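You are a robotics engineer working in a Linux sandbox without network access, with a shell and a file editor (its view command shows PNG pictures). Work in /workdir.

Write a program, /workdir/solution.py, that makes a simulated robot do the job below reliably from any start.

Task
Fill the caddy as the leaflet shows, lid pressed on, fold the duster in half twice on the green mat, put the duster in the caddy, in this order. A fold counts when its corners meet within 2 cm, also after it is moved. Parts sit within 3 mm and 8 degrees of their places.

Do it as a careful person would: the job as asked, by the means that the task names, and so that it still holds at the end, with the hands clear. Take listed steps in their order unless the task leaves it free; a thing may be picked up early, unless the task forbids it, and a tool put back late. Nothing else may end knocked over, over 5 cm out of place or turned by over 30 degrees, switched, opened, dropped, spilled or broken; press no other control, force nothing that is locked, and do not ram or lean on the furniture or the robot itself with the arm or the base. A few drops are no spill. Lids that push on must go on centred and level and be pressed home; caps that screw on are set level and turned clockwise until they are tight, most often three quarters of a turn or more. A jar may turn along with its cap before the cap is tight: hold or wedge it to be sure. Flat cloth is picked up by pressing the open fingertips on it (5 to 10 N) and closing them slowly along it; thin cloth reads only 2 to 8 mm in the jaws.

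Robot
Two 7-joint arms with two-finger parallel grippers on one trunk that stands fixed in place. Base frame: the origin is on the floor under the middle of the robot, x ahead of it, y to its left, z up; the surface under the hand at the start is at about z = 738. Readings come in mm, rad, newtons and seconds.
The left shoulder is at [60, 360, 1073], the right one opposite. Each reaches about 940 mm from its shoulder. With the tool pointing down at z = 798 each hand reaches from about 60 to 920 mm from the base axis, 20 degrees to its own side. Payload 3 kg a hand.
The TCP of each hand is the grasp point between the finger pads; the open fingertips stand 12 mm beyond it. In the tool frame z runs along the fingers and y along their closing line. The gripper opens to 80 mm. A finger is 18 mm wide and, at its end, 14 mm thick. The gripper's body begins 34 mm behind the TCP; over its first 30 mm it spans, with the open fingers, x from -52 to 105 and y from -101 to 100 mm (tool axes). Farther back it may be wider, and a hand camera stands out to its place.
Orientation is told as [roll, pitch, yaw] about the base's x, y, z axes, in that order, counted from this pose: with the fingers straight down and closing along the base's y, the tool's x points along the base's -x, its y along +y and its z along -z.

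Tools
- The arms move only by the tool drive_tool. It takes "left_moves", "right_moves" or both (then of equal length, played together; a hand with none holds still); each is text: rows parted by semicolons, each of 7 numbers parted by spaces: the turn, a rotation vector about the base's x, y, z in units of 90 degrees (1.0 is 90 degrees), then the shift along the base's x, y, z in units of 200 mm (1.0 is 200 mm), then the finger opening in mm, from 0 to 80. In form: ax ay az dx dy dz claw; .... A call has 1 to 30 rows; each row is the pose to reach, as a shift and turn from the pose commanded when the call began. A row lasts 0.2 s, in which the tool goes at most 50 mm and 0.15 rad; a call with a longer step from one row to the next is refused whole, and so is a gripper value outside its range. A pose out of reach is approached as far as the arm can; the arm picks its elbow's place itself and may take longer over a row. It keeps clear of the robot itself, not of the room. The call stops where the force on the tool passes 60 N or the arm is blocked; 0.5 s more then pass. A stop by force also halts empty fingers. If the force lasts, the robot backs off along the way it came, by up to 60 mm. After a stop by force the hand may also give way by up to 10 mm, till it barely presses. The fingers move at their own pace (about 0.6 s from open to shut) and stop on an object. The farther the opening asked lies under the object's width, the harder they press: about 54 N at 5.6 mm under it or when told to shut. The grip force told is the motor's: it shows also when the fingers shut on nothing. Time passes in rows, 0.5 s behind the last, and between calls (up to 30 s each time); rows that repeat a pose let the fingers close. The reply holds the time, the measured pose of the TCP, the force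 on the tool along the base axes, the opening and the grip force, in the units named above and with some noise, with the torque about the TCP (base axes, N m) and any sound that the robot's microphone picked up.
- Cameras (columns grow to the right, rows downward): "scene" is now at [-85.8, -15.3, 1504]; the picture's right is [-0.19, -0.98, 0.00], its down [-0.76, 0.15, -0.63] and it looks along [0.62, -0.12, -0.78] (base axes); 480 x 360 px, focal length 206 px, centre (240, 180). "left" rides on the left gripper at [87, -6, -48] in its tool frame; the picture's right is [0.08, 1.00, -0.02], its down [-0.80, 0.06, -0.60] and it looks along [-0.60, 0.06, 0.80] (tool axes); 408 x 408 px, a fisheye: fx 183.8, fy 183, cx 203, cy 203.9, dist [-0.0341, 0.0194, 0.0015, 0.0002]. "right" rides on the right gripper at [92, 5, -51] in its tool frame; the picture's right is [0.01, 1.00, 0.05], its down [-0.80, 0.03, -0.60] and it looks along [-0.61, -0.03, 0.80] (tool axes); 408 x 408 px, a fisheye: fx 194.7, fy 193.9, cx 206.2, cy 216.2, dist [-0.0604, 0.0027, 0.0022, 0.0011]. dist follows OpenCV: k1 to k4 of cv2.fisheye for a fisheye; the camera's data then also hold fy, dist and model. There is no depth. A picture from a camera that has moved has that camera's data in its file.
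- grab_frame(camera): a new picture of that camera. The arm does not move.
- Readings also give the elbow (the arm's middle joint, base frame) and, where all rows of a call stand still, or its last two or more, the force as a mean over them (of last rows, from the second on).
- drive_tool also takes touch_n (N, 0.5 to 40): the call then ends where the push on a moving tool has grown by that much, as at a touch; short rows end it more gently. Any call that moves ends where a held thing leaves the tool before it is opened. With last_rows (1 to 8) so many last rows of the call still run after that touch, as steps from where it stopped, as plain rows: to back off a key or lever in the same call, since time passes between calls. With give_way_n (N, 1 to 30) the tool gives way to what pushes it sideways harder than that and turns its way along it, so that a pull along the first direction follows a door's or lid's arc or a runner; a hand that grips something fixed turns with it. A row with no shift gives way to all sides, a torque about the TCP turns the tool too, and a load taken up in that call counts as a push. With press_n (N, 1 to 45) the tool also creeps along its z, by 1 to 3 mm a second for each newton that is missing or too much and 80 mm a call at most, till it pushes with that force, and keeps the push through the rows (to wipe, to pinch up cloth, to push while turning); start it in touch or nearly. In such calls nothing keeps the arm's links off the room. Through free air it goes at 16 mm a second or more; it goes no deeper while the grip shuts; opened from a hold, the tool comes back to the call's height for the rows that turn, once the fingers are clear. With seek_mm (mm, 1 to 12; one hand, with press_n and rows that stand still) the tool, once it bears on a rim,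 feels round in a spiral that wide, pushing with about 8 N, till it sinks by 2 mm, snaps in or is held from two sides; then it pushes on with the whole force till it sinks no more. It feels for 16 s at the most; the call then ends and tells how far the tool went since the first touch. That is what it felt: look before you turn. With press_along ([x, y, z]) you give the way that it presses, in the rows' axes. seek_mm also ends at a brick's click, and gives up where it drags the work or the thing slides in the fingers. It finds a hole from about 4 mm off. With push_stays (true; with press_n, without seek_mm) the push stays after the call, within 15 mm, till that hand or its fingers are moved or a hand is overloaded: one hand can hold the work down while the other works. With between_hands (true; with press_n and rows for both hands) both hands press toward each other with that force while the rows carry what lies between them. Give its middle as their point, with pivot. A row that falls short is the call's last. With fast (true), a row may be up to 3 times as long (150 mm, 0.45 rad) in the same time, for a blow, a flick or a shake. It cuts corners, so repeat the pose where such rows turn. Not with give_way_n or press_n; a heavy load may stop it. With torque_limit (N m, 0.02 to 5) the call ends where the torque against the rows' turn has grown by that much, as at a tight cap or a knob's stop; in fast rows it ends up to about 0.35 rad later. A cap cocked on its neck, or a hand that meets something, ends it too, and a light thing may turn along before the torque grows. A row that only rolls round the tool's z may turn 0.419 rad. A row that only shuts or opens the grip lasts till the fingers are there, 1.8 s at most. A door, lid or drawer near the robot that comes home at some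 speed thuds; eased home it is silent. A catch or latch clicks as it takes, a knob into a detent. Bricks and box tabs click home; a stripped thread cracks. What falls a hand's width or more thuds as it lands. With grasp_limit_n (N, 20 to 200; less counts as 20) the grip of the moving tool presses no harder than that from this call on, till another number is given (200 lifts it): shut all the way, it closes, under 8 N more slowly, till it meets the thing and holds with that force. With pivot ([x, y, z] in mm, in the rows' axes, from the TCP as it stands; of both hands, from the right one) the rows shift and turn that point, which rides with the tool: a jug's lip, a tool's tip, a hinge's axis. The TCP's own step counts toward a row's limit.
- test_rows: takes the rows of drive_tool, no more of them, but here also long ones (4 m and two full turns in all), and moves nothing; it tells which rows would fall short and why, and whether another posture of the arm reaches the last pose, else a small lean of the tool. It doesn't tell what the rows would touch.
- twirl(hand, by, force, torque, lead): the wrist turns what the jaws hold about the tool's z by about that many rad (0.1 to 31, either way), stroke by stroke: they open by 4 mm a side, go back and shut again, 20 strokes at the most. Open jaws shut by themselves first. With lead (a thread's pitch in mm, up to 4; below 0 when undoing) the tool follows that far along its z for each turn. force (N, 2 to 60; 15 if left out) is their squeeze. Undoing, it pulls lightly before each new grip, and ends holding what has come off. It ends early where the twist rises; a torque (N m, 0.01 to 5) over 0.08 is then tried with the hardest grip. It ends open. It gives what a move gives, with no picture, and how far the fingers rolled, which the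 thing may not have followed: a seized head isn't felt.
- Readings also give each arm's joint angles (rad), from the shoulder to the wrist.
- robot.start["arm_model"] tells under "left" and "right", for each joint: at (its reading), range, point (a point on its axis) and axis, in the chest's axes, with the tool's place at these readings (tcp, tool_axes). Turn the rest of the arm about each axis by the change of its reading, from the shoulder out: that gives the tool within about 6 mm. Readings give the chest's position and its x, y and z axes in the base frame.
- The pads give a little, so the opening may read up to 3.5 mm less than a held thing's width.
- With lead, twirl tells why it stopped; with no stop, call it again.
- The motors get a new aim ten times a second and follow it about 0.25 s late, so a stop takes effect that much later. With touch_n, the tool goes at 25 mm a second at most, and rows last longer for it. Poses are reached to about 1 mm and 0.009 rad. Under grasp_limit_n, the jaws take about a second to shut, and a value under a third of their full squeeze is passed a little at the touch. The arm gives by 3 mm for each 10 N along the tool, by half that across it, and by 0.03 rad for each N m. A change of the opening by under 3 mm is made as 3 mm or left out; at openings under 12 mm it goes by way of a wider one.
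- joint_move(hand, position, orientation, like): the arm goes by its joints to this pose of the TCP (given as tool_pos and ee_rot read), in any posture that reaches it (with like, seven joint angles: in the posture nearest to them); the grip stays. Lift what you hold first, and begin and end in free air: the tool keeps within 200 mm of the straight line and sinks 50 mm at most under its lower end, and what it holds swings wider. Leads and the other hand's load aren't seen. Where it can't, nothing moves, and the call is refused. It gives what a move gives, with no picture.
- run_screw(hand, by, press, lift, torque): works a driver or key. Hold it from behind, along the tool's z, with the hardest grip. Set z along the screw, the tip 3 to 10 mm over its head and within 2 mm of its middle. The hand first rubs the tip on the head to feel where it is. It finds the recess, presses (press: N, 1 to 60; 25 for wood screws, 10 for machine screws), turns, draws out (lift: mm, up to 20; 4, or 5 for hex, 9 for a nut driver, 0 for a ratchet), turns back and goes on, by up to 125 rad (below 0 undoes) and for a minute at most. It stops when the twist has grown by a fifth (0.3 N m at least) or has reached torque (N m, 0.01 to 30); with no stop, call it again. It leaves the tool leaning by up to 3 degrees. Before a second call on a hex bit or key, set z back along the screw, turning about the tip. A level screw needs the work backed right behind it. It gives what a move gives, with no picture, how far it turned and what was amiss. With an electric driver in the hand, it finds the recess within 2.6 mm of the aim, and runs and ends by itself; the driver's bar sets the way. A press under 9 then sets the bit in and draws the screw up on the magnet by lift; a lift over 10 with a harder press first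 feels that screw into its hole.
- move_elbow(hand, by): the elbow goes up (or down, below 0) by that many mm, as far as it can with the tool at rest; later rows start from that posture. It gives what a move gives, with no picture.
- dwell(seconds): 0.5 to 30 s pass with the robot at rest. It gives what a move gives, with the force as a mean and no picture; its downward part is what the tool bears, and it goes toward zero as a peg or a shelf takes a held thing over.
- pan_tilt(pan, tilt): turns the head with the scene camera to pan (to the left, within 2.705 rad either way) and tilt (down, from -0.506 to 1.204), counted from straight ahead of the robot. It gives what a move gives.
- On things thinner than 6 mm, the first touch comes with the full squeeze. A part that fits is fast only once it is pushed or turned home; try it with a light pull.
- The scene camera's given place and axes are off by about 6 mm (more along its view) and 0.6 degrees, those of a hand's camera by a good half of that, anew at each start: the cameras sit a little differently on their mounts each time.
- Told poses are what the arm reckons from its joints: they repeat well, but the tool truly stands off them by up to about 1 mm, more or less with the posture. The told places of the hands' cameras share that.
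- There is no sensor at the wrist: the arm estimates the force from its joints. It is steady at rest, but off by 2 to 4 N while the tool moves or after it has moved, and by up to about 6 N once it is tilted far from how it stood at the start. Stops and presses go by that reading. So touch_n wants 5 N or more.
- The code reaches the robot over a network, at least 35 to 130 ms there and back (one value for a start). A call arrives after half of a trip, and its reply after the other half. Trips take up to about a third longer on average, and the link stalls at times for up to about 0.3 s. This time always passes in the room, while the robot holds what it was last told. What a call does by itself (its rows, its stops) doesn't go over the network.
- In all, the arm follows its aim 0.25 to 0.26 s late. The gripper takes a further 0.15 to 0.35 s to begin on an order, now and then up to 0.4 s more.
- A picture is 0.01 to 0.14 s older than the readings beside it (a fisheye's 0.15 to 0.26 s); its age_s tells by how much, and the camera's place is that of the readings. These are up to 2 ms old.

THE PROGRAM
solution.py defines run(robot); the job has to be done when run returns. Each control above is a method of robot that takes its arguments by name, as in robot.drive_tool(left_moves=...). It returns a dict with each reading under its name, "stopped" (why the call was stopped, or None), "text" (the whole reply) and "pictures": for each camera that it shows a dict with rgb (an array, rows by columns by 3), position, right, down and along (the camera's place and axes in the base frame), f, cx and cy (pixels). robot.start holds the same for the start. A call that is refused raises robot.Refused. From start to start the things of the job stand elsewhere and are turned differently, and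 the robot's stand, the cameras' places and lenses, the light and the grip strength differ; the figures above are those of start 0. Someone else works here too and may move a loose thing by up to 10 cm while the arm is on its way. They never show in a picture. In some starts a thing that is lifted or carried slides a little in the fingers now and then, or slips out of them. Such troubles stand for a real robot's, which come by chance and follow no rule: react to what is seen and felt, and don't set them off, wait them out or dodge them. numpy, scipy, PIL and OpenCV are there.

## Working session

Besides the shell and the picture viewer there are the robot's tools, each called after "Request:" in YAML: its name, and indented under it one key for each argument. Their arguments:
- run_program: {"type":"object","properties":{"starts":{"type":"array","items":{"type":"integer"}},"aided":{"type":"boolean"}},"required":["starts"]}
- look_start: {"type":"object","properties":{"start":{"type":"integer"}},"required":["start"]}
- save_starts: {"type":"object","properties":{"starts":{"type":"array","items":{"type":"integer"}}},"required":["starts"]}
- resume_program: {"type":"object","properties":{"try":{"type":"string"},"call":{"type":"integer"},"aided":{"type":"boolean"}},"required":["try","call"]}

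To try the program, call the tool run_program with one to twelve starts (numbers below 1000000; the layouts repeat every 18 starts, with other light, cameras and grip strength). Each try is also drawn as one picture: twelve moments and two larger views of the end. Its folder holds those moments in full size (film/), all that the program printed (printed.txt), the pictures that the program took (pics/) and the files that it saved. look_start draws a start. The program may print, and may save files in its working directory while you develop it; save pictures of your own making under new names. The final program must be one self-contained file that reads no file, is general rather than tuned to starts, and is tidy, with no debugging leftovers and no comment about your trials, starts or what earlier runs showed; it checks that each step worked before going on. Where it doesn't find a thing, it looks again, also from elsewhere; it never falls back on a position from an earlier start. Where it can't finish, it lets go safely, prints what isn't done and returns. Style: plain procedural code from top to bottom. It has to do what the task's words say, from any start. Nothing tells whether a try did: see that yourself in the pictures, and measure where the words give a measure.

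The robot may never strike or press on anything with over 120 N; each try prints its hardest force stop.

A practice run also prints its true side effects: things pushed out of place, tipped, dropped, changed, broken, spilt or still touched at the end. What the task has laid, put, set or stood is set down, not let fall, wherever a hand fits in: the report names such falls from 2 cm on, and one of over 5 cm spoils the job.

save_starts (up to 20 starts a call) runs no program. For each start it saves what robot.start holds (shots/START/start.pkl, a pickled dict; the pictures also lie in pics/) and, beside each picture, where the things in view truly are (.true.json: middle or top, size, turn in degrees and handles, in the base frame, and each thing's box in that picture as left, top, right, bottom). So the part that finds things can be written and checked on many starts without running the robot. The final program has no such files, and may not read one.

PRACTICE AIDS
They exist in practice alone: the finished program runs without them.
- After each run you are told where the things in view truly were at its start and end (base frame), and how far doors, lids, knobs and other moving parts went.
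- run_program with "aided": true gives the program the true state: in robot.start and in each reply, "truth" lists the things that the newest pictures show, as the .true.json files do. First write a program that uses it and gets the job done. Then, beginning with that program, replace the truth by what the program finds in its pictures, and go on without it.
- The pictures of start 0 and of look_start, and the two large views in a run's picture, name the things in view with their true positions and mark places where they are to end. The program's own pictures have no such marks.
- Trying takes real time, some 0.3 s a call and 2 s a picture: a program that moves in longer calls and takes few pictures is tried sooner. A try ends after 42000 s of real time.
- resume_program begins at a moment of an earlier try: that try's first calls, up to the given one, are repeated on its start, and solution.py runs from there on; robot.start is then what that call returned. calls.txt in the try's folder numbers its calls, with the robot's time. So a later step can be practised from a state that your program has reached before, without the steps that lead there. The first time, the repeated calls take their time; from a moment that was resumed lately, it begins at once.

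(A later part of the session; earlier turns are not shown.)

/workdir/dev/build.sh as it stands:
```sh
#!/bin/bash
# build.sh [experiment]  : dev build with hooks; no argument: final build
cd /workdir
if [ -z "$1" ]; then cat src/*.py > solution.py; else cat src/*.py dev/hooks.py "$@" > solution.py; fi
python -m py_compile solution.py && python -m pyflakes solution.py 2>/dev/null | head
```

```bash
cd /workdir && cat src/b_motion.py src/c_vision.py
```

```text
# ---------------------------------------------------------------- geometry

def unit(vector):
    return vector / max(np.linalg.norm(vector), 1e-9)


def heading(angle):
    """The level unit vector at this bearing."""
    return np.array([np.cos(np.radians(angle)), np.sin(np.radians(angle)), 0.0])


def bearing(vector):
    return np.degrees(np.arctan2(vector[1], vector[0]))


def wrap(angle):
    return (angle + 180.0) % 360.0 - 180.0


def apart(a, b):
    """Level distance of two places."""
    return float(np.hypot(a[0] - b[0], a[1] - b[1]))


def above(place, height):
    """The point at this height over the mat."""
    return np.array([place[0], place[1], job.table + height])


def turned(axis, angle):
    return Rotation.from_rotvec(np.radians(angle) * unit(axis)).as_matrix()


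def facing(yaw, pitch=0.0, roll=0.0):
    """Tool axes; the hand camera looks along yaw, and a positive pitch raises it."""
    return Rotation.from_euler("xyz", [roll, pitch, yaw], degrees=True).as_matrix() @ TOOL_DOWN


def tilt_and_yaw(hand, point, axes):
    """Split tool axes into a level rotation vector and a yaw within the wrist's range."""
    swing = np.cross(-UP, axes[:, 2])
    tilt = unit(swing) * np.arctan2(np.linalg.norm(swing), -axes[2, 2])
    yaw = bearing(Rotation.from_rotvec(-tilt).apply(-axes[:, 0]))
    middle = bearing(point - SHOULDER[hand]) - 45 * SIDE[hand]
    return tilt, middle + wrap(yaw - middle)


def wrist_twist(hand, point, axes):
    """How far the last joint stands from the middle of its range."""
    middle = bearing(point - SHOULDER[hand]) - 45 * SIDE[hand]
    return tilt_and_yaw(hand, point, axes)[1] - middle


def reach_left(hand, point, axes):
    """Reach to spare at this pose; below zero the arm can't take it."""
    to_wrist = point - 207 * axes[:, 2] - SHOULDER[hand]
    along = to_wrist @ axes[:, 2]
    stretch = np.hypot(along, np.linalg.norm(to_wrist - along * axes[:, 2]) - 88)
    return min(720 - stretch, (stretch - 140) / 3, 2 * (155 - abs(wrist_twist(hand, point, axes))))


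def leaning_out(point, axes):
    """A pose of the right hand at a point, leaning away from the shoulder as little as its reach allows."""
    leans = [turned(np.cross(point - SHOULDER["right"], UP), lean) @ axes for lean in range(0, 52, 4)]
    return point, next((axes for axes in leans if reach_left("right", point, axes) > 12), leans[-1])


# ---------------------------------------------------------------- motion

def position(hand):
    return np.array(job.readings[hand + "_tool_pos"], float)


def tool_axes(hand):
    return Rotation.from_euler("xyz", job.readings[hand + "_ee_rot"]).as_matrix() @ TOOL_DOWN


def force(hand):
    return np.array(job.readings[hand + "_wrist_force"], float)


def opening(hand):
    return float(job.readings[hand + "_grip_width"])


def row_texts(poses):
    """{hand: [(point, axes, grip), ...]} in the form that drive_tool takes."""
    texts = {}
    for hand, rows in poses.items():
        lines, last = [], np.zeros(3)
        for point, axes, grip in rows:
            turn = Rotation.from_matrix(axes @ tool_axes(hand).T).as_rotvec()
            last = turn if np.linalg.norm(turn - last) < np.pi else turn - 2 * np.pi * unit(turn)
            numbers = [*last / (np.pi / 2), *(point - position(hand)) / 200, grip]
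            lines.append(" ".join(f"{number:.5f}" for number in numbers))
        texts[hand + "_moves"] = "; ".join(lines)
    return texts


def drive(poses, **options):
    """Play {hand: [(point, axes, grip), ...]}, one pose a row; tell why it stopped early."""
    for first in range(0, len(next(iter(poses.values()))), 30):
        part = {hand: rows[first:first + 30] for hand, rows in poses.items()}
        job.readings.update(job.robot.drive_tool(**row_texts(part), **options))
        job.grip.update({hand: rows[-1][2] for hand, rows in part.items()})
        if job.readings["stopped"] or any(apart(position(hand), rows[-1][0]) > 8 for hand, rows in part.items()):
            break
    return job.readings["stopped"]


def rows_through(stops, step=35.0, grip=None):
    """Rows along straight lines from the present poses through stops, each {hand: (point, axes)}."""
    poses = {hand: [] for hand in stops[0]}
    last = {hand: (position(hand), *tilt_and_yaw(hand, position(hand), tool_axes(hand))) for hand in poses}
    for stop in stops:
        goal = {hand: (point, *tilt_and_yaw(hand, point, axes)) for hand, (point, axes) in stop.items()}
        count = 1
        for hand in poses:
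            way, tilt, yaw = (np.linalg.norm(new - old) for new, old in zip(goal[hand], last[hand]))
            count = max(count, int(np.ceil(max(way / step, (tilt + np.radians(yaw)) / 0.125))))
        for hand in poses:
            for share in np.arange(1, count + 1) / count:
                point, tilt, yaw = (old + share * (new - old) for new, old in zip(goal[hand], last[hand]))
                axes = Rotation.from_rotvec(tilt).as_matrix() @ facing(yaw)
                poses[hand].append((point, axes, job.grip[hand] if grip is None else grip))
        last = goal
    return poses


def move(*stops, step=35.0, hold=0, grip=None, **options):
    poses = rows_through(stops, step, grip)
    return drive({hand: rows + rows[-1:] * hold for hand, rows in poses.items()}, **options)


def arrive(*stops, **options):
    """Move through the stops, and make sure that the hands got to the last one."""
    def miss():
        return max(np.linalg.norm(position(hand) - point) for hand, (point, _) in stops[-1].items())

    stopped = move(*stops, **options)
    if not stopped and miss() > 5:
        stopped = move(stops[-1], **options)
    if stopped or miss() > 10:
        raise Setback(stopped or "a hand did not get to its place")


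def in_reach(*stops):
    """Whether the arms can follow the way through these stops."""
    poses = {hand: rows[::-(1 + len(rows) // 30)][::-1] for hand, rows in rows_through(stops).items()}
    return "fall short" not in job.robot.test_rows(**row_texts(poses))["text"]


def go(hand, point, axes=None, **options):
    return move({hand: (point, tool_axes(hand) if axes is None else axes)}, **options)


def go_exactly(hand, point, axes):
    """Go to a pose and take out what is left of the error."""
    stopped = go(hand, point, axes, hold=1, step=25)
    if not stopped and np.linalg.norm(position(hand) - point) > 0.4:
        stopped = go(hand, point, axes, hold=1)
    return stopped


def shift(hands, offset, **options):
    return move({hand: (position(hand) + offset, tool_axes(hand)) for hand in hands}, **options)


def work_fingers(hands, grips, **options):
    """Stand still while the fingers go through these openings."""
    return drive({hand: [(position(hand), tool_axes(hand), grip) for grip in grips] for hand in hands}, **options)


def touch_down(hand, depth, push=6):
    """Lower the tool until it bears on something; tell whether it did."""
    return bool(go(hand, position(hand) - depth * UP, step=max(3.0, depth / 29), touch_n=push))


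def press_down(hand, push):
    """Push slowly on what lies under the tool until it bears this force; tell whether it did."""
    return bool(go(hand, position(hand) - (8 + 0.7 * push) * UP, step=1.5, touch_n=push))


# ---------------------------------------------------------------- pictures

def take_picture(hand):
    """A picture from a hand camera, with its place, its axes and its tint against the mat's."""
    picture = dict(job.robot.grab_frame(camera=hand)["pictures"][hand])
    picture["tool"] = tool_axes(hand)
    picture.update(corrected_camera(picture, job.camera_error[hand]))
    shade = np.log(cv2.GaussianBlur(picture["rgb"].astype(np.float32), (0, 0), 0.7) + 8)
    picture["tint"] = shade[..., [0, 2]] - shade[..., [1]]
    if hand not in job.mat_tint:
        grid = level_grid(above(position(hand), 0), 350, 8)
        tints = sample(picture, grid, "tint")[in_view(picture, grid) & (sample(picture, grid)[..., 1] > 35)]
        greenness = -tints[:, 0] - 0.3 * tints[:, 1]
        job.mat_tint[hand] = np.median(tints[greenness > np.percentile(greenness, 92) - 0.08], axis=0)
    picture["tint"] -= job.mat_tint[hand]
    return picture


def corrected_camera(picture, error):
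    """The camera's place and axes after a shift and a turn (rad), both in tool axes."""
    axes = np.array([picture["right"], picture["down"], picture["along"]], float)
    return {"place": np.array(picture["position"], float) + picture["tool"] @ error[:3],
            "axes": Rotation.from_rotvec(picture["tool"] @ error[3:]).apply(axes)}


def project(picture, points):
    """Pixels (column, row) of points."""
    local = (points - picture["place"]) @ picture["axes"].T
    radius = np.hypot(local[..., 0], local[..., 1]) + 1e-9
    angle = np.minimum(np.arctan2(radius, local[..., 2]), 1.5)
    scale = angle * np.polyval([*picture["dist"][::-1], 1.0], angle ** 2) / radius
    return local[..., :2] * scale[..., None] * [picture["f"], picture["fy"]] + [picture["cx"], picture["cy"]]


def in_view(picture, points):
    """Which points lie in the lens's circle and are not hidden by the hand."""
    size = np.array(picture["rgb"].shape[1::-1])
    local = (points - picture["place"]) @ picture["tool"]
    inside = np.linalg.norm(project(picture, points) - size / 2, axis=-1) < 0.475 * size.min()
    return inside & (-local[..., 0] < 1.12 * local[..., 2])


def level_grid(centre, half, cell):
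    """A square of level points round centre; the first index runs along x, the second along y."""
    steps = np.arange(-round(half / cell), round(half / cell) + 1) * cell
    x, y = np.meshgrid(centre[0] + steps, centre[1] + steps, indexing="ij")
    return np.stack([x, y, np.full_like(x, centre[2])], -1)


def sample(picture, grid, layer="rgb"):
    """What the picture shows at a grid of points."""
    pixels = project(picture, grid).astype(np.float32)
    return cv2.remap(picture[layer].astype(np.float32), pixels[..., 0], pixels[..., 1], cv2.INTER_LINEAR)


def is_mat(tint):
    return (tint[..., 0] < 0.09) & (np.abs(tint[..., 1]) < 0.16)


def is_warm(tint):
    return (tint[..., 0] > 0.14) & (tint[..., 0] - tint[..., 1] > 0.35)


def yellowness(tint):
    return -tint[..., 1] * (tint[..., 0] > 0.14)


def redness(tint):
    return tint[..., 0] + 0.6 * np.minimum(tint[..., 1], 0)


def largest_patch(mask):
    labels, count = ndimage.label(mask)
    return labels == 1 + np.bincount(labels.ravel())[1:].argmax() if count else mask


def peak(score):
    return np.unravel_index(score.argmax(), score.shape)


def correlate(image, kernel):
    return cv2.filter2D(image.astype(np.float32), -1, kernel.astype(np.float32))


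def circle_scores(picture, grid, radii):
    """For each radius, how clear (0 to 1) a level circle is round each point of the grid."""
    cell = grid[1, 0, 0] - grid[0, 0, 0]
    view = cv2.GaussianBlur(np.log(sample(picture, grid) + 12), (0, 0), max(0.75 / cell, 0.6))
    slope = np.gradient(view, axis=0) + 1j * np.gradient(view, axis=1)
    edges = in_view(picture, grid) * (slope ** 2).sum(-1) / ((np.abs(slope) ** 2).sum(-1) + 0.002 * cell)
    offsets = level_grid(np.zeros(3), max(radii) + 4 * cell, cell) @ [1, 1j, 0]
    scores = []
    for radius in radii:
        ring = np.exp(-((np.abs(offsets) - radius) / max(cell, 0.7)) ** 2)
        ring = ring / ring.sum() * np.exp(2j * np.angle(offsets))
        scores.append(correlate(edges.real, ring.real) + correlate(edges.imag, ring.imag))
    return np.array(scores)


def find_circle(picture, near, radius, within, slack=0.19):
    """The centre of a level circle of about this radius at the height of near, or None."""
    grid = level_grid(near, within + 1.2 * radius + 4, 0.5)
    scores = circle_scores(picture, grid, np.arange((1 - slack) * radius, (1 + slack) * radius, 0.5))
    scores *= np.linalg.norm(grid - near, axis=-1) <= within
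    if scores.max() < 0.55:
        return None
    size, i, j = peak(scores)
    window = np.s_[i - 2:i + 3, j - 2:j + 3]
    weight = np.maximum(scores[size][window] - 0.85 * scores.max(), 0)[..., None]
    return (grid[window] * weight).sum((0, 1)) / weight.sum()
```

```bash
cd /workdir && cat src/f_cloth.py
```

```text
# ---------------------------------------------------------------- seeing the duster

def choose_bench():
    """Choose the stretch of the mat's front edge behind which the duster is folded."""
    middle = job.mat.mean(0)
    front = min((job.mat + np.roll(job.mat, 1, axis=0)) / 2, key=lambda side: unit(side - middle)[0])
    job.ahead = bearing(middle - front)
    left = heading(job.ahead + 90)

    def merit(spot):
        reach = max(apart(spot + 290 * heading(job.ahead) + 135 * SIDE[hand] * left, SHOULDER[hand]) for hand in HANDS)
        return 2 * min(np.abs((caddy_outline() - spot) @ left).min(), 260) - reach

    job.edge = max((front + offset * left for offset in range(-240, 241, 10)), key=merit)
    picture, offsets, fits = look_at("right", bench(10), 200), np.arange(-25, 25.1, 0.5), []
    for ahead in job.ahead + np.arange(-4, 4.1, 0.25):
        grid = job.edge + offsets[:, None, None] * heading(ahead) + np.arange(-150, 151, 2)[:, None] * heading(ahead + 90)
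        shade = np.median(np.log(sample(picture, grid) + 8), axis=1)
        change = np.linalg.norm(ndimage.gaussian_filter1d(shade, 2, axis=0, order=1), axis=1)
        fits.append((change.max(), offsets[change.argmax()], ahead))
    log('edge', np.array(max(fits)) * [100, 1, 1] - [0, 0, job.ahead])
    _, offset, job.ahead = max(fits)
    job.edge = bench(offset)


def bench(ahead, left=0.0, height=0.0):
    """A point told from the middle of the chosen stretch of the mat's front edge."""
    return above(job.edge + ahead * heading(job.ahead) + left * heading(job.ahead + 90), height)


def trace_duster(picture, near):
    """The duster's shape on a grid round a place, or None if it is not in the picture."""
    grid = level_grid(near, 280, 1)
    tint, seen = sample(picture, grid, "tint"), in_view(picture, grid)
    on_mat = np.minimum(depth_inside(job.mat, grid), -35 - depth_inside(caddy_outline(), grid))
    rough = largest_patch(ndimage.binary_opening(is_warm(tint) & seen & (on_mat > -10), iterations=3))
    if rough.sum() < 90 ** 2:
        return None
    warmth, hue, away = tint[..., 0], tint[..., 0] - tint[..., 1], ndimage.distance_transform_edt(~rough)
    mask = np.where(on_mat > 10, (warmth > 0.5 * np.median(warmth[rough])) & (away < 25),
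                    (hue > 0.5 * np.median(hue[rough])) & (away < 8))
    mask = ndimage.binary_fill_holes(largest_patch(ndimage.binary_opening(mask)))
    cells = cv2.findContours(mask.astype(np.uint8), cv2.RETR_EXTERNAL, cv2.CHAIN_APPROX_NONE)[0][0][:, 0, ::-1]
    outline = grid[tuple(cells.T)]
    centre, _, yaw = cv2.minAreaRect(outline[:, :2].astype(np.float32))
    yaw = job.ahead + wrap(4 * (yaw - job.ahead)) / 4
    return SimpleNamespace(grid=grid, mask=mask, cells=cells, outline=outline, area=int(mask.sum()), centre=above(centre, 0),
                           yaw=yaw, depth=np.ptp(outline @ heading(yaw)), width=np.ptp(outline @ heading(yaw + 90)),
                           corners=outer_corners(outline, yaw), eye=picture["place"],
                           whole=not (mask & ~ndimage.binary_erosion(seen, iterations=4)).any())


def see_duster(near, height=330):
    """Look down on the duster; if it is not near this place, search the mat for it."""
    for _ in range(3):
        hand, choices = take_turn(near), []
        for turn, pitch in ((0, 10), (0, 5), (-90 * SIDE[hand], 10), (180, 10)):
            for short in (0, 40, 80, 160):
                eye, axes = above(near, height) - short * heading(job.ahead), facing(job.ahead + turn, pitch)
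                choices.append((eye - axes @ CAMERA, axes, 0.2 * abs(turn) + short - 4 * pitch))
        travel_to_best(hand, ranked_poses(hand, choices, 80), hold=1, grip=80)
        duster = trace_duster(take_picture(hand), above(near, 3))
        if duster and duster.whole and apart(duster.centre, near) < 90:
            job.things["duster"] = np.empty((0, 3))
            return duster
        if duster:
            near, height = duster.centre, 380
        else:
            survey()
            near, height = job.things["duster"].mean(0) if len(job.things["duster"]) else bench(170), 380
    raise Setback("the duster was not found")


def outer_corners(outline, yaw):
    """The outline's four corners as they lie on the bench: far left, near left, near right, far right."""
    reaches = [outline @ heading(yaw + angle) for angle in (45, 135, 225, 315)]
    return np.array([outline[reach > reach.max() - 2].mean(0) for reach in reaches])


def measure_corners(duster):
    """Put the duster's corners where they are seen from straight above, at the heights that follow from both views."""
    for index, aslant in enumerate(duster.corners):
        view = trace_duster(look_at("right", aslant, 230), aslant)
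        if view is None:
            raise Setback("the duster is no longer where it was")
        corner = outer_corners(view.outline, duster.yaw)[index]
        rays = np.array([view.eye - corner, aslant - duster.eye])
        duster.corners[index] = corner + np.linalg.lstsq(rays.T, aslant - corner, rcond=None)[0][0] * rays[0]
    return duster


def far_corner(hand, near):
    """The duster's far corner on this hand's side, as its camera sees it near a place."""
    grid = level_grid(near, 45, 1)
    tint = sample(take_picture(hand), grid, "tint")
    if is_warm(tint).sum() < 15 ** 2:
        raise Setback("a corner of the duster was not seen")
    cloth = ndimage.binary_opening(tint[..., 0] > 0.5 * np.median(tint[is_warm(tint)][:, 0]))
    return outer_corners(grid[largest_patch(cloth)], job.ahead)[0 if hand == "left" else 3]


def corner_faults(duster):
    """How far the outline stays from making a right angle at each corner."""
    faults = []
    for index, corner in enumerate(outer_corners(duster.outline, duster.yaw)):
        sides = np.array([heading(duster.yaw + 90 * index), heading(duster.yaw + 90 * index + 90)])
        spread = duster.outline[np.linalg.norm(duster.outline - corner, axis=1) < 70] @ sides.T
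        faults.append(np.linalg.norm(spread - spread.max(0), axis=1).min())
    return np.array(faults)


# ---------------------------------------------------------------- handling cloth

def slide_duster(start, yaw, turn, *goals):
    """Press the open fingers on the duster, turn them, and slide them to each goal."""
    hand = take_turn(start)
    if yaw is None:
        yaw = bearing(start - SHOULDER[hand]) - 45 * SIDE[hand] - turn / 2
    axes = min((facing(yaw + flip) for flip in (0, 180)), key=lambda axes: abs(wrist_twist(hand, start, axes) + turn / 2))
    travel(hand, above(start, 65), axes, grip=70)
    touch_down(hand, 57)
    height = position(hand)[2] - job.table
    move(*({hand: (above(goal, height), turned(UP, turn) @ axes)} for goal in goals), step=20, press_n=5)
    shift([hand], 70 * UP)


def inner_places(duster, margin):
    """The places that lie this far inside the outline, or nearly as far as any."""
    depth = ndimage.distance_transform_edt(duster.mask)
    return duster.grid[depth > min(margin, 0.8 * depth.max())]


def line_up(duster, turn):
    """Turn the duster and slide it to the middle of the bench; give its new shape."""
    cloth = inner_places(duster, 40)
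    slide_duster(cloth[np.linalg.norm(cloth - cloth.mean(0), axis=1).argmin()], None, turn, bench(MIDDLE))
    return see_duster(bench(MIDDLE))


def holds_cloth(hand):
    return 0.7 < opening(hand) < 15


def carry(*stops, **options):
    """Move hands that hold the duster."""
    arrive(*stops, **options)
    if not all(holds_cloth(hand) for hand in stops[0]):
        raise Setback("the duster slipped out of a hand")


def hover(poses, height, grip):
    """Bring the hands from the sides to this height over {hand: (place, axes)}."""
    unwind()
    outward = heading(job.ahead + 90)
    stops = [{hand: (above(place + aside * SIDE[hand] * outward, height + rise), axes) for hand, (place, axes) in poses.items()}
             for aside, rise in ((70, 130), (0, 45), (0, 0))]
    arrive(*stops[:2], step=45, grip=grip)
    arrive(stops[2], step=25)


def pinch(hands, grip):
    """Press the open fingertips on the cloth under them and shut them; tell whether they hold it."""
    work_fingers(hands, [grip] * 5 + [0] * 4, press_n=10, grasp_limit_n=45)
    trace('pinched', grip, *[opening(h) for h in hands], pics=hands)
    return all(holds_cloth(hand) for hand in hands)


def let_cloth_go(hands, grip):
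    """Open the fingers while they bear lightly on the cloth, which smooths out the pinch, and lift them."""
    work_fingers(hands, [0] * 3 + [grip] * 2, press_n=5)
    shift(hands, 70 * UP)


def hold_across(ahead, height, span, lean=0.0):
    """Poses of both hands on a line along the table's edge, cameras outward, leaning ahead by lean."""
    return side_by_side(bench(ahead, 0, height), job.ahead, span, lean)


def side_by_side(middle, yaw, span, lean):
    """Poses of both hands across the direction yaw, leaning that way; close together, they also lean apart."""
    return {hand: (middle + SIDE[hand] * span / 2 * heading(yaw + 90),
                   turned(heading(yaw + 90), lean) @ facing(yaw - 90 * SIDE[hand], -12 * (0 < span < 150))) for hand in HANDS}


def jut_out(front, inward, overhang):
    """Slide the duster, which lies in the direction inward from a point of its rim, until that point juts over the table's edge."""
    slide_duster(front + 90 * heading(inward), inward, wrap(job.ahead - inward), bench(90 - overhang))


def take_by_faces(hands, span):
    """Scoop up the cloth that juts over the table's edge, and shut the hands on it; tell whether they hold it."""
    def jaws(depth, below, over):
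        """Poses with the fingertips that far past the edge, and the pads that far below and over it."""
        offset = turned(heading(job.ahead + 90), -SCOOP) @ ((over - below) / 2 * heading(job.ahead) + (TIP - depth) * UP)
        return side_by_side(bench(0) + offset, job.ahead, span, -SCOOP)

    def with_hands(*stops):
        return [{hand: stop[hand] for hand in hands} for stop in stops]

    unwind()
    arrive(*with_hands(hold_across(250, 200, 2 * span), hold_across(150, 100, span), hold_across(0, 90, span, -SCOOP)), grip=80)
    arrive(*with_hands(jaws(-50, 40, 40), jaws(15, 31, 49)), step=15)
    scoop = ((12, 24, 47), (4, 19, 40), (-3, 11, 30), (-6, 1, 22), (-6, -1, 1), (-6, -1, 1))
    drive({hand: [(*jaws(*stage)[hand], stage[1] + stage[2]) for stage in scoop for _ in range(4)] for hand in hands}, grasp_limit_n=45)
    trace('scooped', *[opening(h) for h in hands], *[np.array(job.readings[h + '_joint angles']) for h in hands], pics=hands)
    if all(holds_cloth(hand) for hand in hands):
        return True
    move(*with_hands(jaws(-8, 20, 20), jaws(-80, 20, 20)), step=10, grip=40)
    return False


def lay_flap(hands, way):
    """Open the fingers on an edge that they hold upright, and tip it over this way as they leave."""
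    work_fingers(hands, [22] * 2)
    move(*({hand: (position(hand) + ahead * way + rise * UP, tool_axes(hand)) for hand in hands}
           for ahead, rise in ((20, 2), (40, 22), (40, 90))), step=12)


# ---------------------------------------------------------------- spreading the duster

def drape(duster):
    """Slide most of the duster over the table's edge, where it falls open, and back; give its new shape."""
    cloth = inner_places(duster, 38)
    offsets = cloth - cloth.mean(0)
    start = cloth[(offsets @ heading(job.ahead) - np.abs(offsets @ heading(job.ahead + 90))).argmax()]
    slide_duster(start, job.ahead, 0, bench(150), *[bench(28)] * 5, bench(MIDDLE + 110))
    return see_duster(bench(MIDDLE))


def draw_out(duster):
    """Lift the duster by its top layer at a long side and trail it over the bench, which undoes folds; give its new shape."""
    outward = heading(duster.yaw + (180 if duster.width > duster.depth else 90))
    cloth = inner_places(duster, 20)
    offsets = cloth - cloth.mean(0)
    place = cloth[(offsets @ outward - np.abs(offsets @ np.cross(outward, UP))).argmax()]
    hand = take_turn(place)
    axes = min((facing(bearing(outward) + flip) for flip in (0, 180)), key=lambda axes: abs(wrist_twist(hand, place, axes)))
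    travel(hand, above(place, 50), axes, grip=PINCH)
    go(hand, above(place, 20))
    if pinch([hand], PINCH):
        way = ((-35, 400), (-35, 190), (40, 50), (MIDDLE + 110, 19))
        carry({hand: (above(place, 300), axes)}, *({hand: (bench(ahead, 0, height), axes)} for ahead, height in way))
    let_cloth_go([hand], PINCH)
    return see_duster(bench(MIDDLE))


def open_out(duster):
    """Let one side after the other fall open until the whole duster shows; give its shape."""
    areas = []
    for count in range(24):
        if areas and duster.area > 0.95 * DUSTER ** 2 and corner_faults(duster).max() < 24:
            return duster
        areas.append(duster.area)
        if len(areas) > 4 and duster.area < min(0.75 * DUSTER ** 2, 1.1 * areas[-5]):
            duster, areas = draw_out(duster), []
            trace('drawn out', round(duster.area / DUSTER ** 2, 2), pics=[])
        askew = duster.yaw - job.ahead if duster.area > 0.6 * DUSTER ** 2 else 0
        duster = drape(line_up(duster, wrap((90 if count % 2 else 180) - askew)))
        trace('draped', round(duster.area / DUSTER ** 2, 2), np.array([duster.depth, duster.width, corner_faults(duster).max()]).round(), pics=[])
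    raise Setback("the duster did not fall open")


def pull_diagonal(ends, length):
    """Press on the duster at a left and a right corner, and draw them apart to this length."""
    ways = {hand: SIDE[hand] * heading(bearing(ends[0] - ends[1])) for hand in HANDS}
    hover({hand: (end - 55 * ways[hand], facing(bearing(-ways[hand]))) for hand, end in zip(HANDS, ends)}, 18, 30)
    pulls = [0] * 4 + list(np.linspace(0, 4 + 0.5 * (length - apart(*ends)), 6))
    drive({hand: [(position(hand) + pull * ways[hand], tool_axes(hand), 30) for pull in pulls] for hand in HANDS}, press_n=6)
    shift(HANDS, 70 * UP)


def pull_square(duster):
    """Draw the open duster's diagonals out until its sides are taut and at right angles; give its shape."""
    for leeway in (6, 7, 8, 9, 10, 12, 14):
        if abs(duster.yaw - job.ahead) > 12 or apart(duster.centre, bench(MIDDLE)) > 40:
            duster = line_up(duster, job.ahead - duster.yaw)
        corners = measure_corners(duster).corners
        sides = [apart(corners[index], corners[index - 1]) for index in range(4)]
        short, long = sorted((corners[[0, 2]], corners[[1, 3]]), key=lambda ends: apart(*ends))
        trace('measured', np.round(sides), round(apart(*long) - apart(*short)), pics=[])
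        if apart(*long) - apart(*short) < leeway and np.ptp(sides) < leeway + 4:
            return duster
        pull_diagonal(short, np.sqrt(2) * np.mean(sorted(sides)[2:]))
        duster = see_duster(bench(MIDDLE))
    raise Setback("the duster does not lie flat")
```

```bash
cd /workdir && cat dev/hooks.py dev/x_full.py dev/x_cloth.py dev/summ.py
```

```text
# ---- development hooks
import pickle, time, sys, copy, traceback
DEV = SimpleNamespace(n=0, truth={}, tag='', t0=time.time(), log=open('log.txt', 'w'), keep=True, calls=0, last={}, limit=1e9)
def log(*a):
    txt = ' '.join(np.array2string(x, precision=1, suppress_small=True, separator=',', max_line_width=999).replace('\n', '').replace(' ', '') if isinstance(x, np.ndarray) else ('%.2f' % x if isinstance(x, (float, np.floating)) else str(x)) for x in a)
    DEV.log.write('[%d %.0f] %s\n' % (DEV.calls, job.readings['time_s'], txt)); DEV.log.flush()
def note_truth(r):
    tr = r.get('truth') or []
    if isinstance(tr, dict): tr = tr['things']
    for t in tr: DEV.truth[t['name'] + ('_top' if 'top' in t else '')] = t
def where(): return '<'.join([f.name for f in traceback.extract_stack()[::-1] if f.filename == traceback.extract_stack()[-1].filename and f.name not in ('where', 'call', 'drive', 'move', 'go', 'run', 'take_picture', 'snap')][:3])
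class Spy:
    def __init__(s, robot):
        s.r = robot; s.start = robot.start; s.Refused = robot.Refused; note_truth(robot.start); DEV.calls = 0
    def __getattr__(s, name):
        def call(**k):
            if job.readings['time_s'] > DEV.limit: DEV.limit = 1e9; raise TimeoutError('time cap')
            r = getattr(s.r, name)(**k); DEV.calls += 1; note_truth(r); DEV.last = r
            if r.get('stopped') and 'as much as was asked' not in r['stopped']: log('STOP', where(), r['stopped'][:110])
            if name == 'drive_tool' and 'short' in r['text'] and getattr(DEV, 'short', 0): log('FELL', where(), *[np.array(r[h + '_joint angles']) for h in HANDS], r['text'][max(r['text'].index('short') - 60, 0):][:170].replace('\n', ' '))
            if name == 'test_rows' and 'short' in r['text'] and getattr(DEV, 'short', 0): log('SHORT', where(), r['text'][:150])
            ex = {k: v for k, v in r.items() if 'sound' in k or 'heard' in k or 'microphone' in k}
            if ex: log('SOUND', where(), ex)
            return r
        return call
_take_picture = take_picture
def take_picture(camera):
    p = _take_picture(camera); DEV.n += 1
    if DEV.keep and 'survey' not in where():
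        d = {k: v for k, v in p.items() if k != 'tint'}; d['truth'] = DEV.last.get('truth'); d['table'] = getattr(job, 'table', None); d['tools'] = {h: (position(h), tool_axes(h), opening(h)) for h in HANDS}
        d['state'] = {k: v for k, v in job.__dict__.items() if k not in ('robot', 'readings', 'grid')}; d['call'] = DEV.calls
        pickle.dump(d, open('snap_%03d_%s_%s.pkl' % (DEV.n, camera, DEV.tag or where().replace('look_at<', '').split('<')[0]), 'wb'))
    return p
def snap(camera, tag):
    DEV.tag = tag; p = take_picture(camera); DEV.tag = ''; return p
def true(name, key='centre'): return np.array(DEV.truth[name][key], float)
def dev_begin(robot):
    job.robot = Spy(robot); job.readings = dict(robot.start)
    if 'left_tool_pos' not in job.readings: job.readings.update(robot.dwell(seconds=0.5))
    job.grip = {h: min(opening(h), 80) if job.readings[h + '_gripper_force'] < 5 else 0 for h in HANDS}
    job.camera_error = {h: np.zeros(6) for h in HANDS}; job.mat_tint = {}; job.table = 740.; job.caddy = None; job.scale = 1.0; job.surveys = 0; job.load = {}; job.stowed = {}
def dev_resume(robot, f):
    dev_begin(robot); st = pickle.load(open('/workdir/runs/' + f, 'rb'))['state']; st.pop('grip'); job.__dict__.update(st)
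    if isinstance(job.stowed, list): job.stowed = {'recess': (28, 49), 'hole': (14, 2 + job.scale * BRUSH_LENGTH)}
def tt(n): t = DEV.truth.get(n); return t and (t['centre'], t['tilt'], t['foot_top_z'])
import os
def variant():
    q = open('/workdir/dev/queue.txt').read().split('\n')
    n = max(int(d[:3]) for d in os.listdir('/workdir/runs') if d[:3].isdigit())
    try: n = int(os.path.basename(os.getcwd())[:3])
    except Exception: pass
    return q[1 + n - int(q[0])].split()
def corners(): return true('duster', 'own_corners') - job.table * UP
def gaps():
    c = corners(); return np.array([np.linalg.norm(c[i] - c[j]) for i, j in ((0, 1), (2, 3), (1, 2), (3, 0), (0, 2), (1, 3))]).round().astype(int)
def trace(tag, *a, pics=['right']):
    for h in pics: snap(h, tag)
    if 'duster' not in DEV.truth: return log(tag, *a)
    c = corners(); d = c - job.edge * [1, 1, 0]; b = np.c_[d @ heading(job.ahead), d @ heading(job.ahead + 90), c[:, 2]].round().astype(int)
    log(tag, *a, '|', b, DEV.truth['duster']['lies_open'], gaps())
def in_bench(c): d = c - job.edge; return np.c_[d @ heading(job.ahead), d @ heading(job.ahead + 90), d[:, 2]].round().astype(int)
def run(robot):
    try:
        dev_begin(robot); DEV.keep = False; DEV.limit = 800
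        persist(find_caddy, 3)
        for step in (seat_tin, close_tin, stand_brush): persist(step, 7)
        DEV.keep = True; snap('right', 'filled'); log('FILLED', job.scale); DEV.short = 1
        DEV.limit = job.readings['time_s'] + 1000
        persist(fold_duster, 3)
        persist(stow_duster, 2)
    except Exception as e:
        log('CRASH', traceback.format_exc()[-600:])
    DEV.keep = True; snap('right', 'end')
import glob
def run(robot):
    s = os.getcwd().split('start')[-1]
    try:
        dev_resume(robot, sorted(glob.glob(f'/workdir/runs/*_start{s}/snap*filled.pkl'))[-1][14:]); DEV.limit = job.readings['time_s'] + 800
        persist(fold_duster, 2); persist(stow_duster, 1)
    except Exception as e:
        log('CRASH', traceback.format_exc()[-400:])
    snap('right', 'end')
import sys,glob,re
for d in sorted(glob.glob(f'/workdir/runs/{sys.argv[1]}_start*'), key=lambda d:int(d.split('start')[1])):
    out=[]
    for l in open(d+'/log.txt'):
        m=re.match(r'\[(\d+) (\d+)\] (\S+) ?(.*)',l)
        if not m: continue
        c,t,k,r=m.groups(); g=re.findall(r'\[([-\d,]+)\]$',r); g=sorted(map(int,g[0].split(','))) if g else None
        if k=='draped': out.append(r.split()[-2][1:] if '|' in r else r.split()[0])
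        elif k=='measured': out.append('sk%s(%s)'%(r.split()[1], g and g[5]-g[4]))
        elif k=='ONCE': out.append(f'ONCE@{c}:{g and g[:2]}')
        elif k=='turned': out.append(f't{g and g[:2]}')
        elif k in('TWICE','STOWED','PUT','READY','stroked'):
            import numpy as np
            C=g and np.array(eval(r.split('| ')[1].split()[0])); h=g and round(np.linalg.norm(C[:,None,:2]-C[:,:2],axis=2).max())
            out.append(f'{k}@{c}:{g and g[-1]}/{h}' if k!='stroked' else f's{g and g[-1]}/{h}')
        elif k=='scooped': out.append('sc('+r.split('[')[0].replace('0 ',' ').strip()+')')
        elif k in('FELL','SHORT'): out.append(k)
        elif k=='FILLED': out.append(f'FILLED@{c}/{t}s')
        elif k in('SETBACK','STOP'): out.append(f'<{k}@{c} {r[:60]}>')
        elif k in('pinched','stack','lifted'): out.append(k[0]+'('+r.split('|')[0].replace('pinched ','').replace('.00','').replace('0 ',' ').strip()+')')
        elif k in('CADDY','way'): out.append(k if k!='way' else 'way'+r.replace(' ',','))
        elif k in('CRASH','drawn','REOPENED'): out.append(k)
    print(d.split('start')[1]+':',' '.join(out).replace(', ',','))
```

```bash
cd /workdir && dev/build.sh dev/x_once.py && echo ok
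```

```text
ok
```

Request:
resume_program:
  try: "091_start112"
  call: 401
  aided: true

```text
start 112: the program ran to its end; ended at 906 s after 128 calls; force stops 0; side effects: none; picture: runs/092_start112/film.png
truly, at the start (base frame, mm): wax tin middle [678.0, -187.0, 757.0], turned 179.0 degrees; wax brush middle [609.0, 47.0, 746.0], turned 157.0 degrees; tin lid middle [693.0, -3.0, 742.0], turned -31.0 degrees; duster middle [422.0, -33.0, 752.0], its own corners [[473.0, 18.0, 737.0], [527.0, -35.0, 750.0], [360.0, -32.0, 737.0], [348.0, 37.0, 737.0]], 25% lying open; green mat top [592.0, -269.0, 736.0], turned -104.0 degrees; caddy top [427.0, -528.0, 742.0], turned -84.0 degrees; caddy middle [389.0, -532.0, 752.0], turned -84.0 degrees; waxing caddy leaflet middle [817.0, -337.0, 863.0], turned -104.0 degrees; ladder rung middle [375.0, -767.0, 836.0], turned -104.0 degrees; ladder rung middle [320.0, -753.0, 836.0], turned -104.0 degrees; ladder rung middle [264.0, -740.0, 836.0], turned -104.0 degrees
truly, at the end (base frame, mm): wax tin middle [272.0, -497.0, 770.0], turned -159.0 degrees; wax brush middle [283.0, -602.0, 803.0], turned -123.0 degrees; tin lid middle [272.0, -497.0, 789.0], turned -43.0 degrees; duster middle [448.0, -566.0, 756.0], its own corners [[371.0, -601.0, 743.0], [380.0, -608.0, 745.0], [353.0, -491.0, 748.0], [353.0, -481.0, 745.0]], 33% lying open; green mat top [592.0, -269.0, 736.0], turned -104.0 degrees; caddy top [427.0, -528.0, 742.0], turned -84.0 degrees; caddy middle [389.0, -532.0, 752.0], turned -84.0 degrees; ladder rung middle [375.0, -767.0, 836.0], turned -104.0 degrees; ladder rung middle [320.0, -753.0, 836.0], turned -104.0 degrees; ladder rung middle [264.0, -740.0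, 836.0], turned -104.0 degrees; rung stand middle [320.0, -753.0, 750.0], turned -14.0 degrees; waxing caddy leaflet middle [817.0, -337.0, 863.0], turned -104.0 degrees
```

Request:
resume_program:
  try: "091_start149"
  call: 350
  aided: true

```text
start 149: the program ran to its end; ended at 644 s after 37 calls; force stops 0; side effects: none; picture: runs/093_start149/film.png
truly, at the start (base frame, mm): wax tin middle [673.0, 106.0, 755.0], turned 174.0 degrees; wax brush middle [559.0, 245.0, 743.0], turned -154.0 degrees; tin lid middle [783.0, 326.0, 740.0], turned 39.0 degrees; duster middle [474.0, 114.0, 750.0], its own corners [[538.0, 211.0, 735.0], [567.0, 152.0, 756.0], [413.0, 39.0, 735.0], [387.0, 166.0, 735.0]], 26% lying open; green mat top [782.0, 21.0, 734.0], turned -56.0 degrees; caddy top [898.0, -287.0, 740.0], turned -54.0 degrees; caddy middle [868.0, -309.0, 749.0], turned -54.0 degrees
truly, at the end (base frame, mm): wax tin middle [752.0, -338.0, 767.0], turned -164.0 degrees; wax brush middle [814.0, -422.0, 800.0], turned 54.0 degrees; tin lid middle [752.0, -338.0, 786.0], turned 126.0 degrees; duster middle [461.0, 88.0, 735.0], its own corners [[549.0, 225.0, 736.0], [548.0, 221.0, 735.0], [302.0, 64.0, 722.0], [303.0, 64.0, 727.0]], 50% lying open; green mat top [782.0, 21.0, 734.0], turned -56.0 degrees; caddy top [900.0, -287.0, 740.0], turned -54.0 degrees
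```

```bash
cd /workdir && cut -c1-420 runs/092_start112/log.txt; echo; cut -c1-520 runs/093_start149/log.txt
```

```text
[38 742] scooped 2.70 4.70 [2.4,-0.9,-2.1,2.8,-2.6,0.8,0.7] [2.1,0.8,-0.9,2.7,-0.3,-0.3,0.4] | [[255,66,1],[254,63,0],[-14,68,26],[-15,64,31]] 0.46 [4,7,269,272,270,271]
[41 748] far end [[259,68,3],[262,-71,3]] 145.81 265.52 [5.2,-0.2,-0.] | [[259,67,1],[258,64,0],[212,68,98],[214,65,102]] 0.24 [4,6,108,110,108,111]
[44 750] laid [2.7,-1.1,-2.1,1.9,-0.8,0.9,-0.8] [0.1,0.6,0.4,2.1,0.1,0.5,-1.] | [[249,70,2],[248,66,0],[233,62,39],[235,59,42]] 0.23 [5,5,42,44,41,44]
[46 755] wound left [2.7,-1.,-2.,1.8,-0.7,1.1,-0.9]
[49 764] unwound left [0.1,-0.,-0.,2.,-0.,1.2,0.1]
[54 771] TWICE 163.28 157.04 0.94 | [[249,70,2],[248,67,0],[261,69,7],[272,63,0]] 0.26 [4,15,15,24,13,25]
[61 781] stroked | [[258,66,2],[257,63,0],[271,63,5],[282,56,0]] 0.27 [4,14,15,26,14,26]
[68 792] stroked | [[258,66,2],[257,63,0],[271,63,6],[282,56,0]] 0.27 [4,14,16,26,14,26]
[97 835] READY | [[86,1,2],[89,3,0],[80,13,6],[77,24,0]] 0.27 [5,13,15,25,14,25]
[106 863] scooped 2.70 [0.5,0.6,0.6,2.3,-1.5,0.8,1.] | [[-17,-23,0],[-12,-21,-2],[-12,-10,26],[-11,1,25]] 0.26 [5,10,30,35,30,35]
[108 869] lifted 2.70 | [[122,-111,20],[120,-108,13],[181,-11,279],[181,0,278]] 0.16 [8,11,290,287,284,293]
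[109 869] way 135 0
[113 885] laid | [[215,-619,6],[225,-624,8],[203,-524,44],[207,-513,44]] 0.31 [12,11,109,113,104,118]
[117 893] PUT [-41.2,17.9] | [[215,-619,6],[225,-624,8],[171,-517,11],[169,-507,8]] 0.33 [12,10,120,121,112,130]
[118 893] stroked | [[215,-619,6],[225,-624,8],[171,-517,11],[169,-507,8]] 0.33 [12,10,120,121,112,130]
[125 903] stroked | [[215,-619,6],[225,-624,8],[171,-517,11],[169,-507,8]] 0.33 [12,10,120,121,112,130]
[127 905] STOWED [20.9,-39.7,13.2] | [[215,-619,6],[225,-624,8],[171,-517,11],[169,-507,8]] 0.33 [12,10,120,121,112,130]

[35 642] FELL arrive<take_by_faces<fold_over [1.2,0.3,-0.3,2.6,-1.5,0.4,1.4] [0.5,0.5,0.2,2.7,-0.2,-0.6,-1.4] n: row 3 (row 3: joint 6 at its end (1 is at the shoulder); short by 6.0 mm and 0.0 rad) left joints allow a turn about the tool's z of: [4.887, -0.698] right joints allo
[36 644] FELL arrive<take_by_faces<fold_over [1.2,0.3,-0.3,2.6,-1.6,0.4,1.5] [0.3,0.5,0.4,2.7,-0.,-0.6,-1.6] n: row 2 (row 2: joint 6 at its end (1 is at the shoulder); short by 12.0 mm and 0.0 rad) left joints allow a turn about the tool's z of: [5.061, -0.524] right joints all
[36 644] CRASH HANDS, span):
           ~~~~~~~~~~~~~^^^^^^^^^^^^^
  File "solution.py", line 1211, in take_by_faces
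    arrive(*with_hands(jaws(-50, 40, 40), jaws(15, 31, 49)), step=15)
    ~~~~~~^^^^^^^^^^^^^^^^^^^^^^^^^^^^^^^^^^^^^^^^^^^^^^^^^^^^^^^^^^^
  File "solution.py", line 189, in arrive
    raise Setback(stopped or "a hand did not get to its place")
<run_path>.Setback: a hand did not get to its place
```

```bash
cd /workdir && ls runs/092_start112/ | tr '\n' ' '; cat dev/snaps.py; cat dev/top.py; cat dev/kin.py; grep -n "def unwind" -A22 src/d_survey.py
```

```text
calls.txt film film.png log.txt pics printed.txt snap_001_right_see_duster.pkl snap_002_right_see_duster.pkl snap_003_right_measure_corners.pkl snap_004_right_measure_corners.pkl snap_005_right_measure_corners.pkl snap_006_right_measure_corners.pkl snap_007_left_far_corner.pkl snap_008_left_scooped.pkl snap_009_right_scooped.pkl snap_010_left_far_corner.pkl snap_011_right_far_corner.pkl snap_012_left_laid.pkl snap_013_right_laid.pkl snap_014_right_see_duster.pkl snap_015_right_TWICE.pkl snap_016_right_stroked.pkl snap_017_right_stroked.pkl snap_018_right_see_duster.pkl snap_019_right_stow_duster.pkl snap_020_right_see_duster.pkl snap_021_right_measure_corners.pkl snap_022_right_measure_corners.pkl snap_023_right_measure_corners.pkl snap_024_right_measure_corners.pkl snap_025_right_scooped.pkl snap_026_right_lifted.pkl snap_027_right_laid.pkl snap_028_right_PUT.pkl snap_029_right_stroked.pkl snap_030_right_stroked.pkl snap_031_right_STOWED.pkl snap_032_right_end.pkl solution.py import sys,glob,cv2,pickle,os
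sys.path.insert(0,'/workdir/dev'); import vis
ims=[]
for a in sys.argv[3:]:
    r,ns=a.split(':')
    for n in ns.split(','):
        pat=f'snap_{int(n):03d}_*' if n.isdigit() else f'snap_*{n}*'
        for f in sorted(glob.glob(f'/workdir/runs/{r}*/{pat}.pkl')):
            p=pickle.load(open(f,'rb')); s=float(sys.argv[2])
            im=cv2.resize(p['rgb'][::-1,::-1,::-1],None,fx=s,fy=s,interpolation=cv2.INTER_AREA if s<1 else cv2.INTER_CUBIC); cv2.putText(im,f.split('start')[1].replace('/snap_',':')[:-4].replace('_right','').replace('_left',''),(3,15),0,0.45,(0,0,255),1); ims.append(im)
            if os.environ.get('T'):
                tr=p['truth']; tr=tr['things'] if isinstance(tr,dict) else tr
                print(f[14:], [(t['centre'],t.get('yaw'),t.get('tilt')) for t in tr if t['name']==os.environ['T']], p['tools']['right'][0])
vis.tile(ims,int(sys.argv[1]),'/tmp/a.png')
exec(open('/workdir/dev/lib.py').read())
def top_view(f, half=110, res=0.8):
    p=retake(f); T=vis.things(p); c=np.array(T['duster']['centre'],float)
    a,l=np.meshgrid(np.arange(half,-half,-res),np.arange(half,-half,-res),indexing='ij')
    im=sample(p,c+a[...,None]*heading(job.ahead)+l[...,None]*heading(job.ahead+90))
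    im=im+1.5*(im-cv2.GaussianBlur(im,(0,0),5))
    im=(255*(im/np.percentile(im,99.5)).clip(0,1))[...,::-1].astype(np.uint8).copy()
    cv2.putText(im,f.split('runs/')[1].split('/')[0].replace('_start',':'),(3,15),0,0.5,(0,0,255),1); return im
if __name__=='__main__': vis.tile([top_view(f) for f in sys.argv[2:]],int(sys.argv[1]),'/tmp/a.png')
import pickle,glob,numpy as np
from scipy.spatial.transform import Rotation as R
from scipy.optimize import least_squares
exec(open('/workdir/src/a_head.py').read()+open('/workdir/src/b_motion.py').read())
M=pickle.load(open(sorted(glob.glob('/workdir/shots/*/start.pkl'))[0],'rb'))['arm_model']
def fk(hand,q):
    m=M[hand]; p=np.array(m['tcp']); A=np.array(m['tool_axes']).T; el=np.array(m['point'][3])
    for i in range(6,-1,-1):
        r=R.from_rotvec(np.array(m['axis'][i])*(q[i]-m['at'][i])).as_matrix(); o=np.array(m['point'][i])
        p=o+r@(p-o); A=r@A
        if i<3: el=o+r@(el-o)
    return p+[0,0,1073],A,el+[0,0,1073]
def ik(hand,p,A,j3=0,q0=None):
    def res(q):
        P,B,_=fk(hand,q); return np.r_[(P-p)/100,R.from_matrix(B@A.T).as_rotvec(),q[2]-j3]
    s=least_squares(res,q0 if q0 is not None else [0.6*SIDE[hand],-0.2,0,2.6,0,0.6,0]); return s.x
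27:def unwind(limit=1.3):
28-    """Bring an empty arm whose elbow or wrist has swung round back to its plain posture."""
29-    for hand in HANDS:
30-        for x, y in ((600, 300), (520, 400), (660, 420)):
31-            if np.abs(job.readings[hand + "_joint angles"])[[2, 4]].max() > limit:
32-                log('wound', hand, np.array(job.readings[hand + "_joint angles"]))
33-                lift_hands(370)
34-                park(*HANDS)
35-                with suppress(job.robot.Refused):
36-                    job.readings.update(job.robot.joint_move(hand=hand, position=above((x, y * SIDE[hand]), 370).tolist(),
37-                                                             orientation=[0, 0, 0], like=[0, 0, 0, 2.1, 0, 1, 0]))
38-                log('unwound', hand, np.array(job.readings[hand + "_joint angles"]))
39-
40-
41-def open_spot(near, room):
42-    """A spot of bare mat near a place, with this much room round it if there is."""
43-    space = np.minimum(ndimage.distance_transform_edt(job.free) * CELL, room)
44-    return above(job.grid[peak(space - 0.15 * np.linalg.norm(job.grid - above(near, 0), axis=-1))], 0)
45-
46-
47-def feel_table():
48-    """Find the height of the mat by touch."""
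49-    pictures = survey()
```

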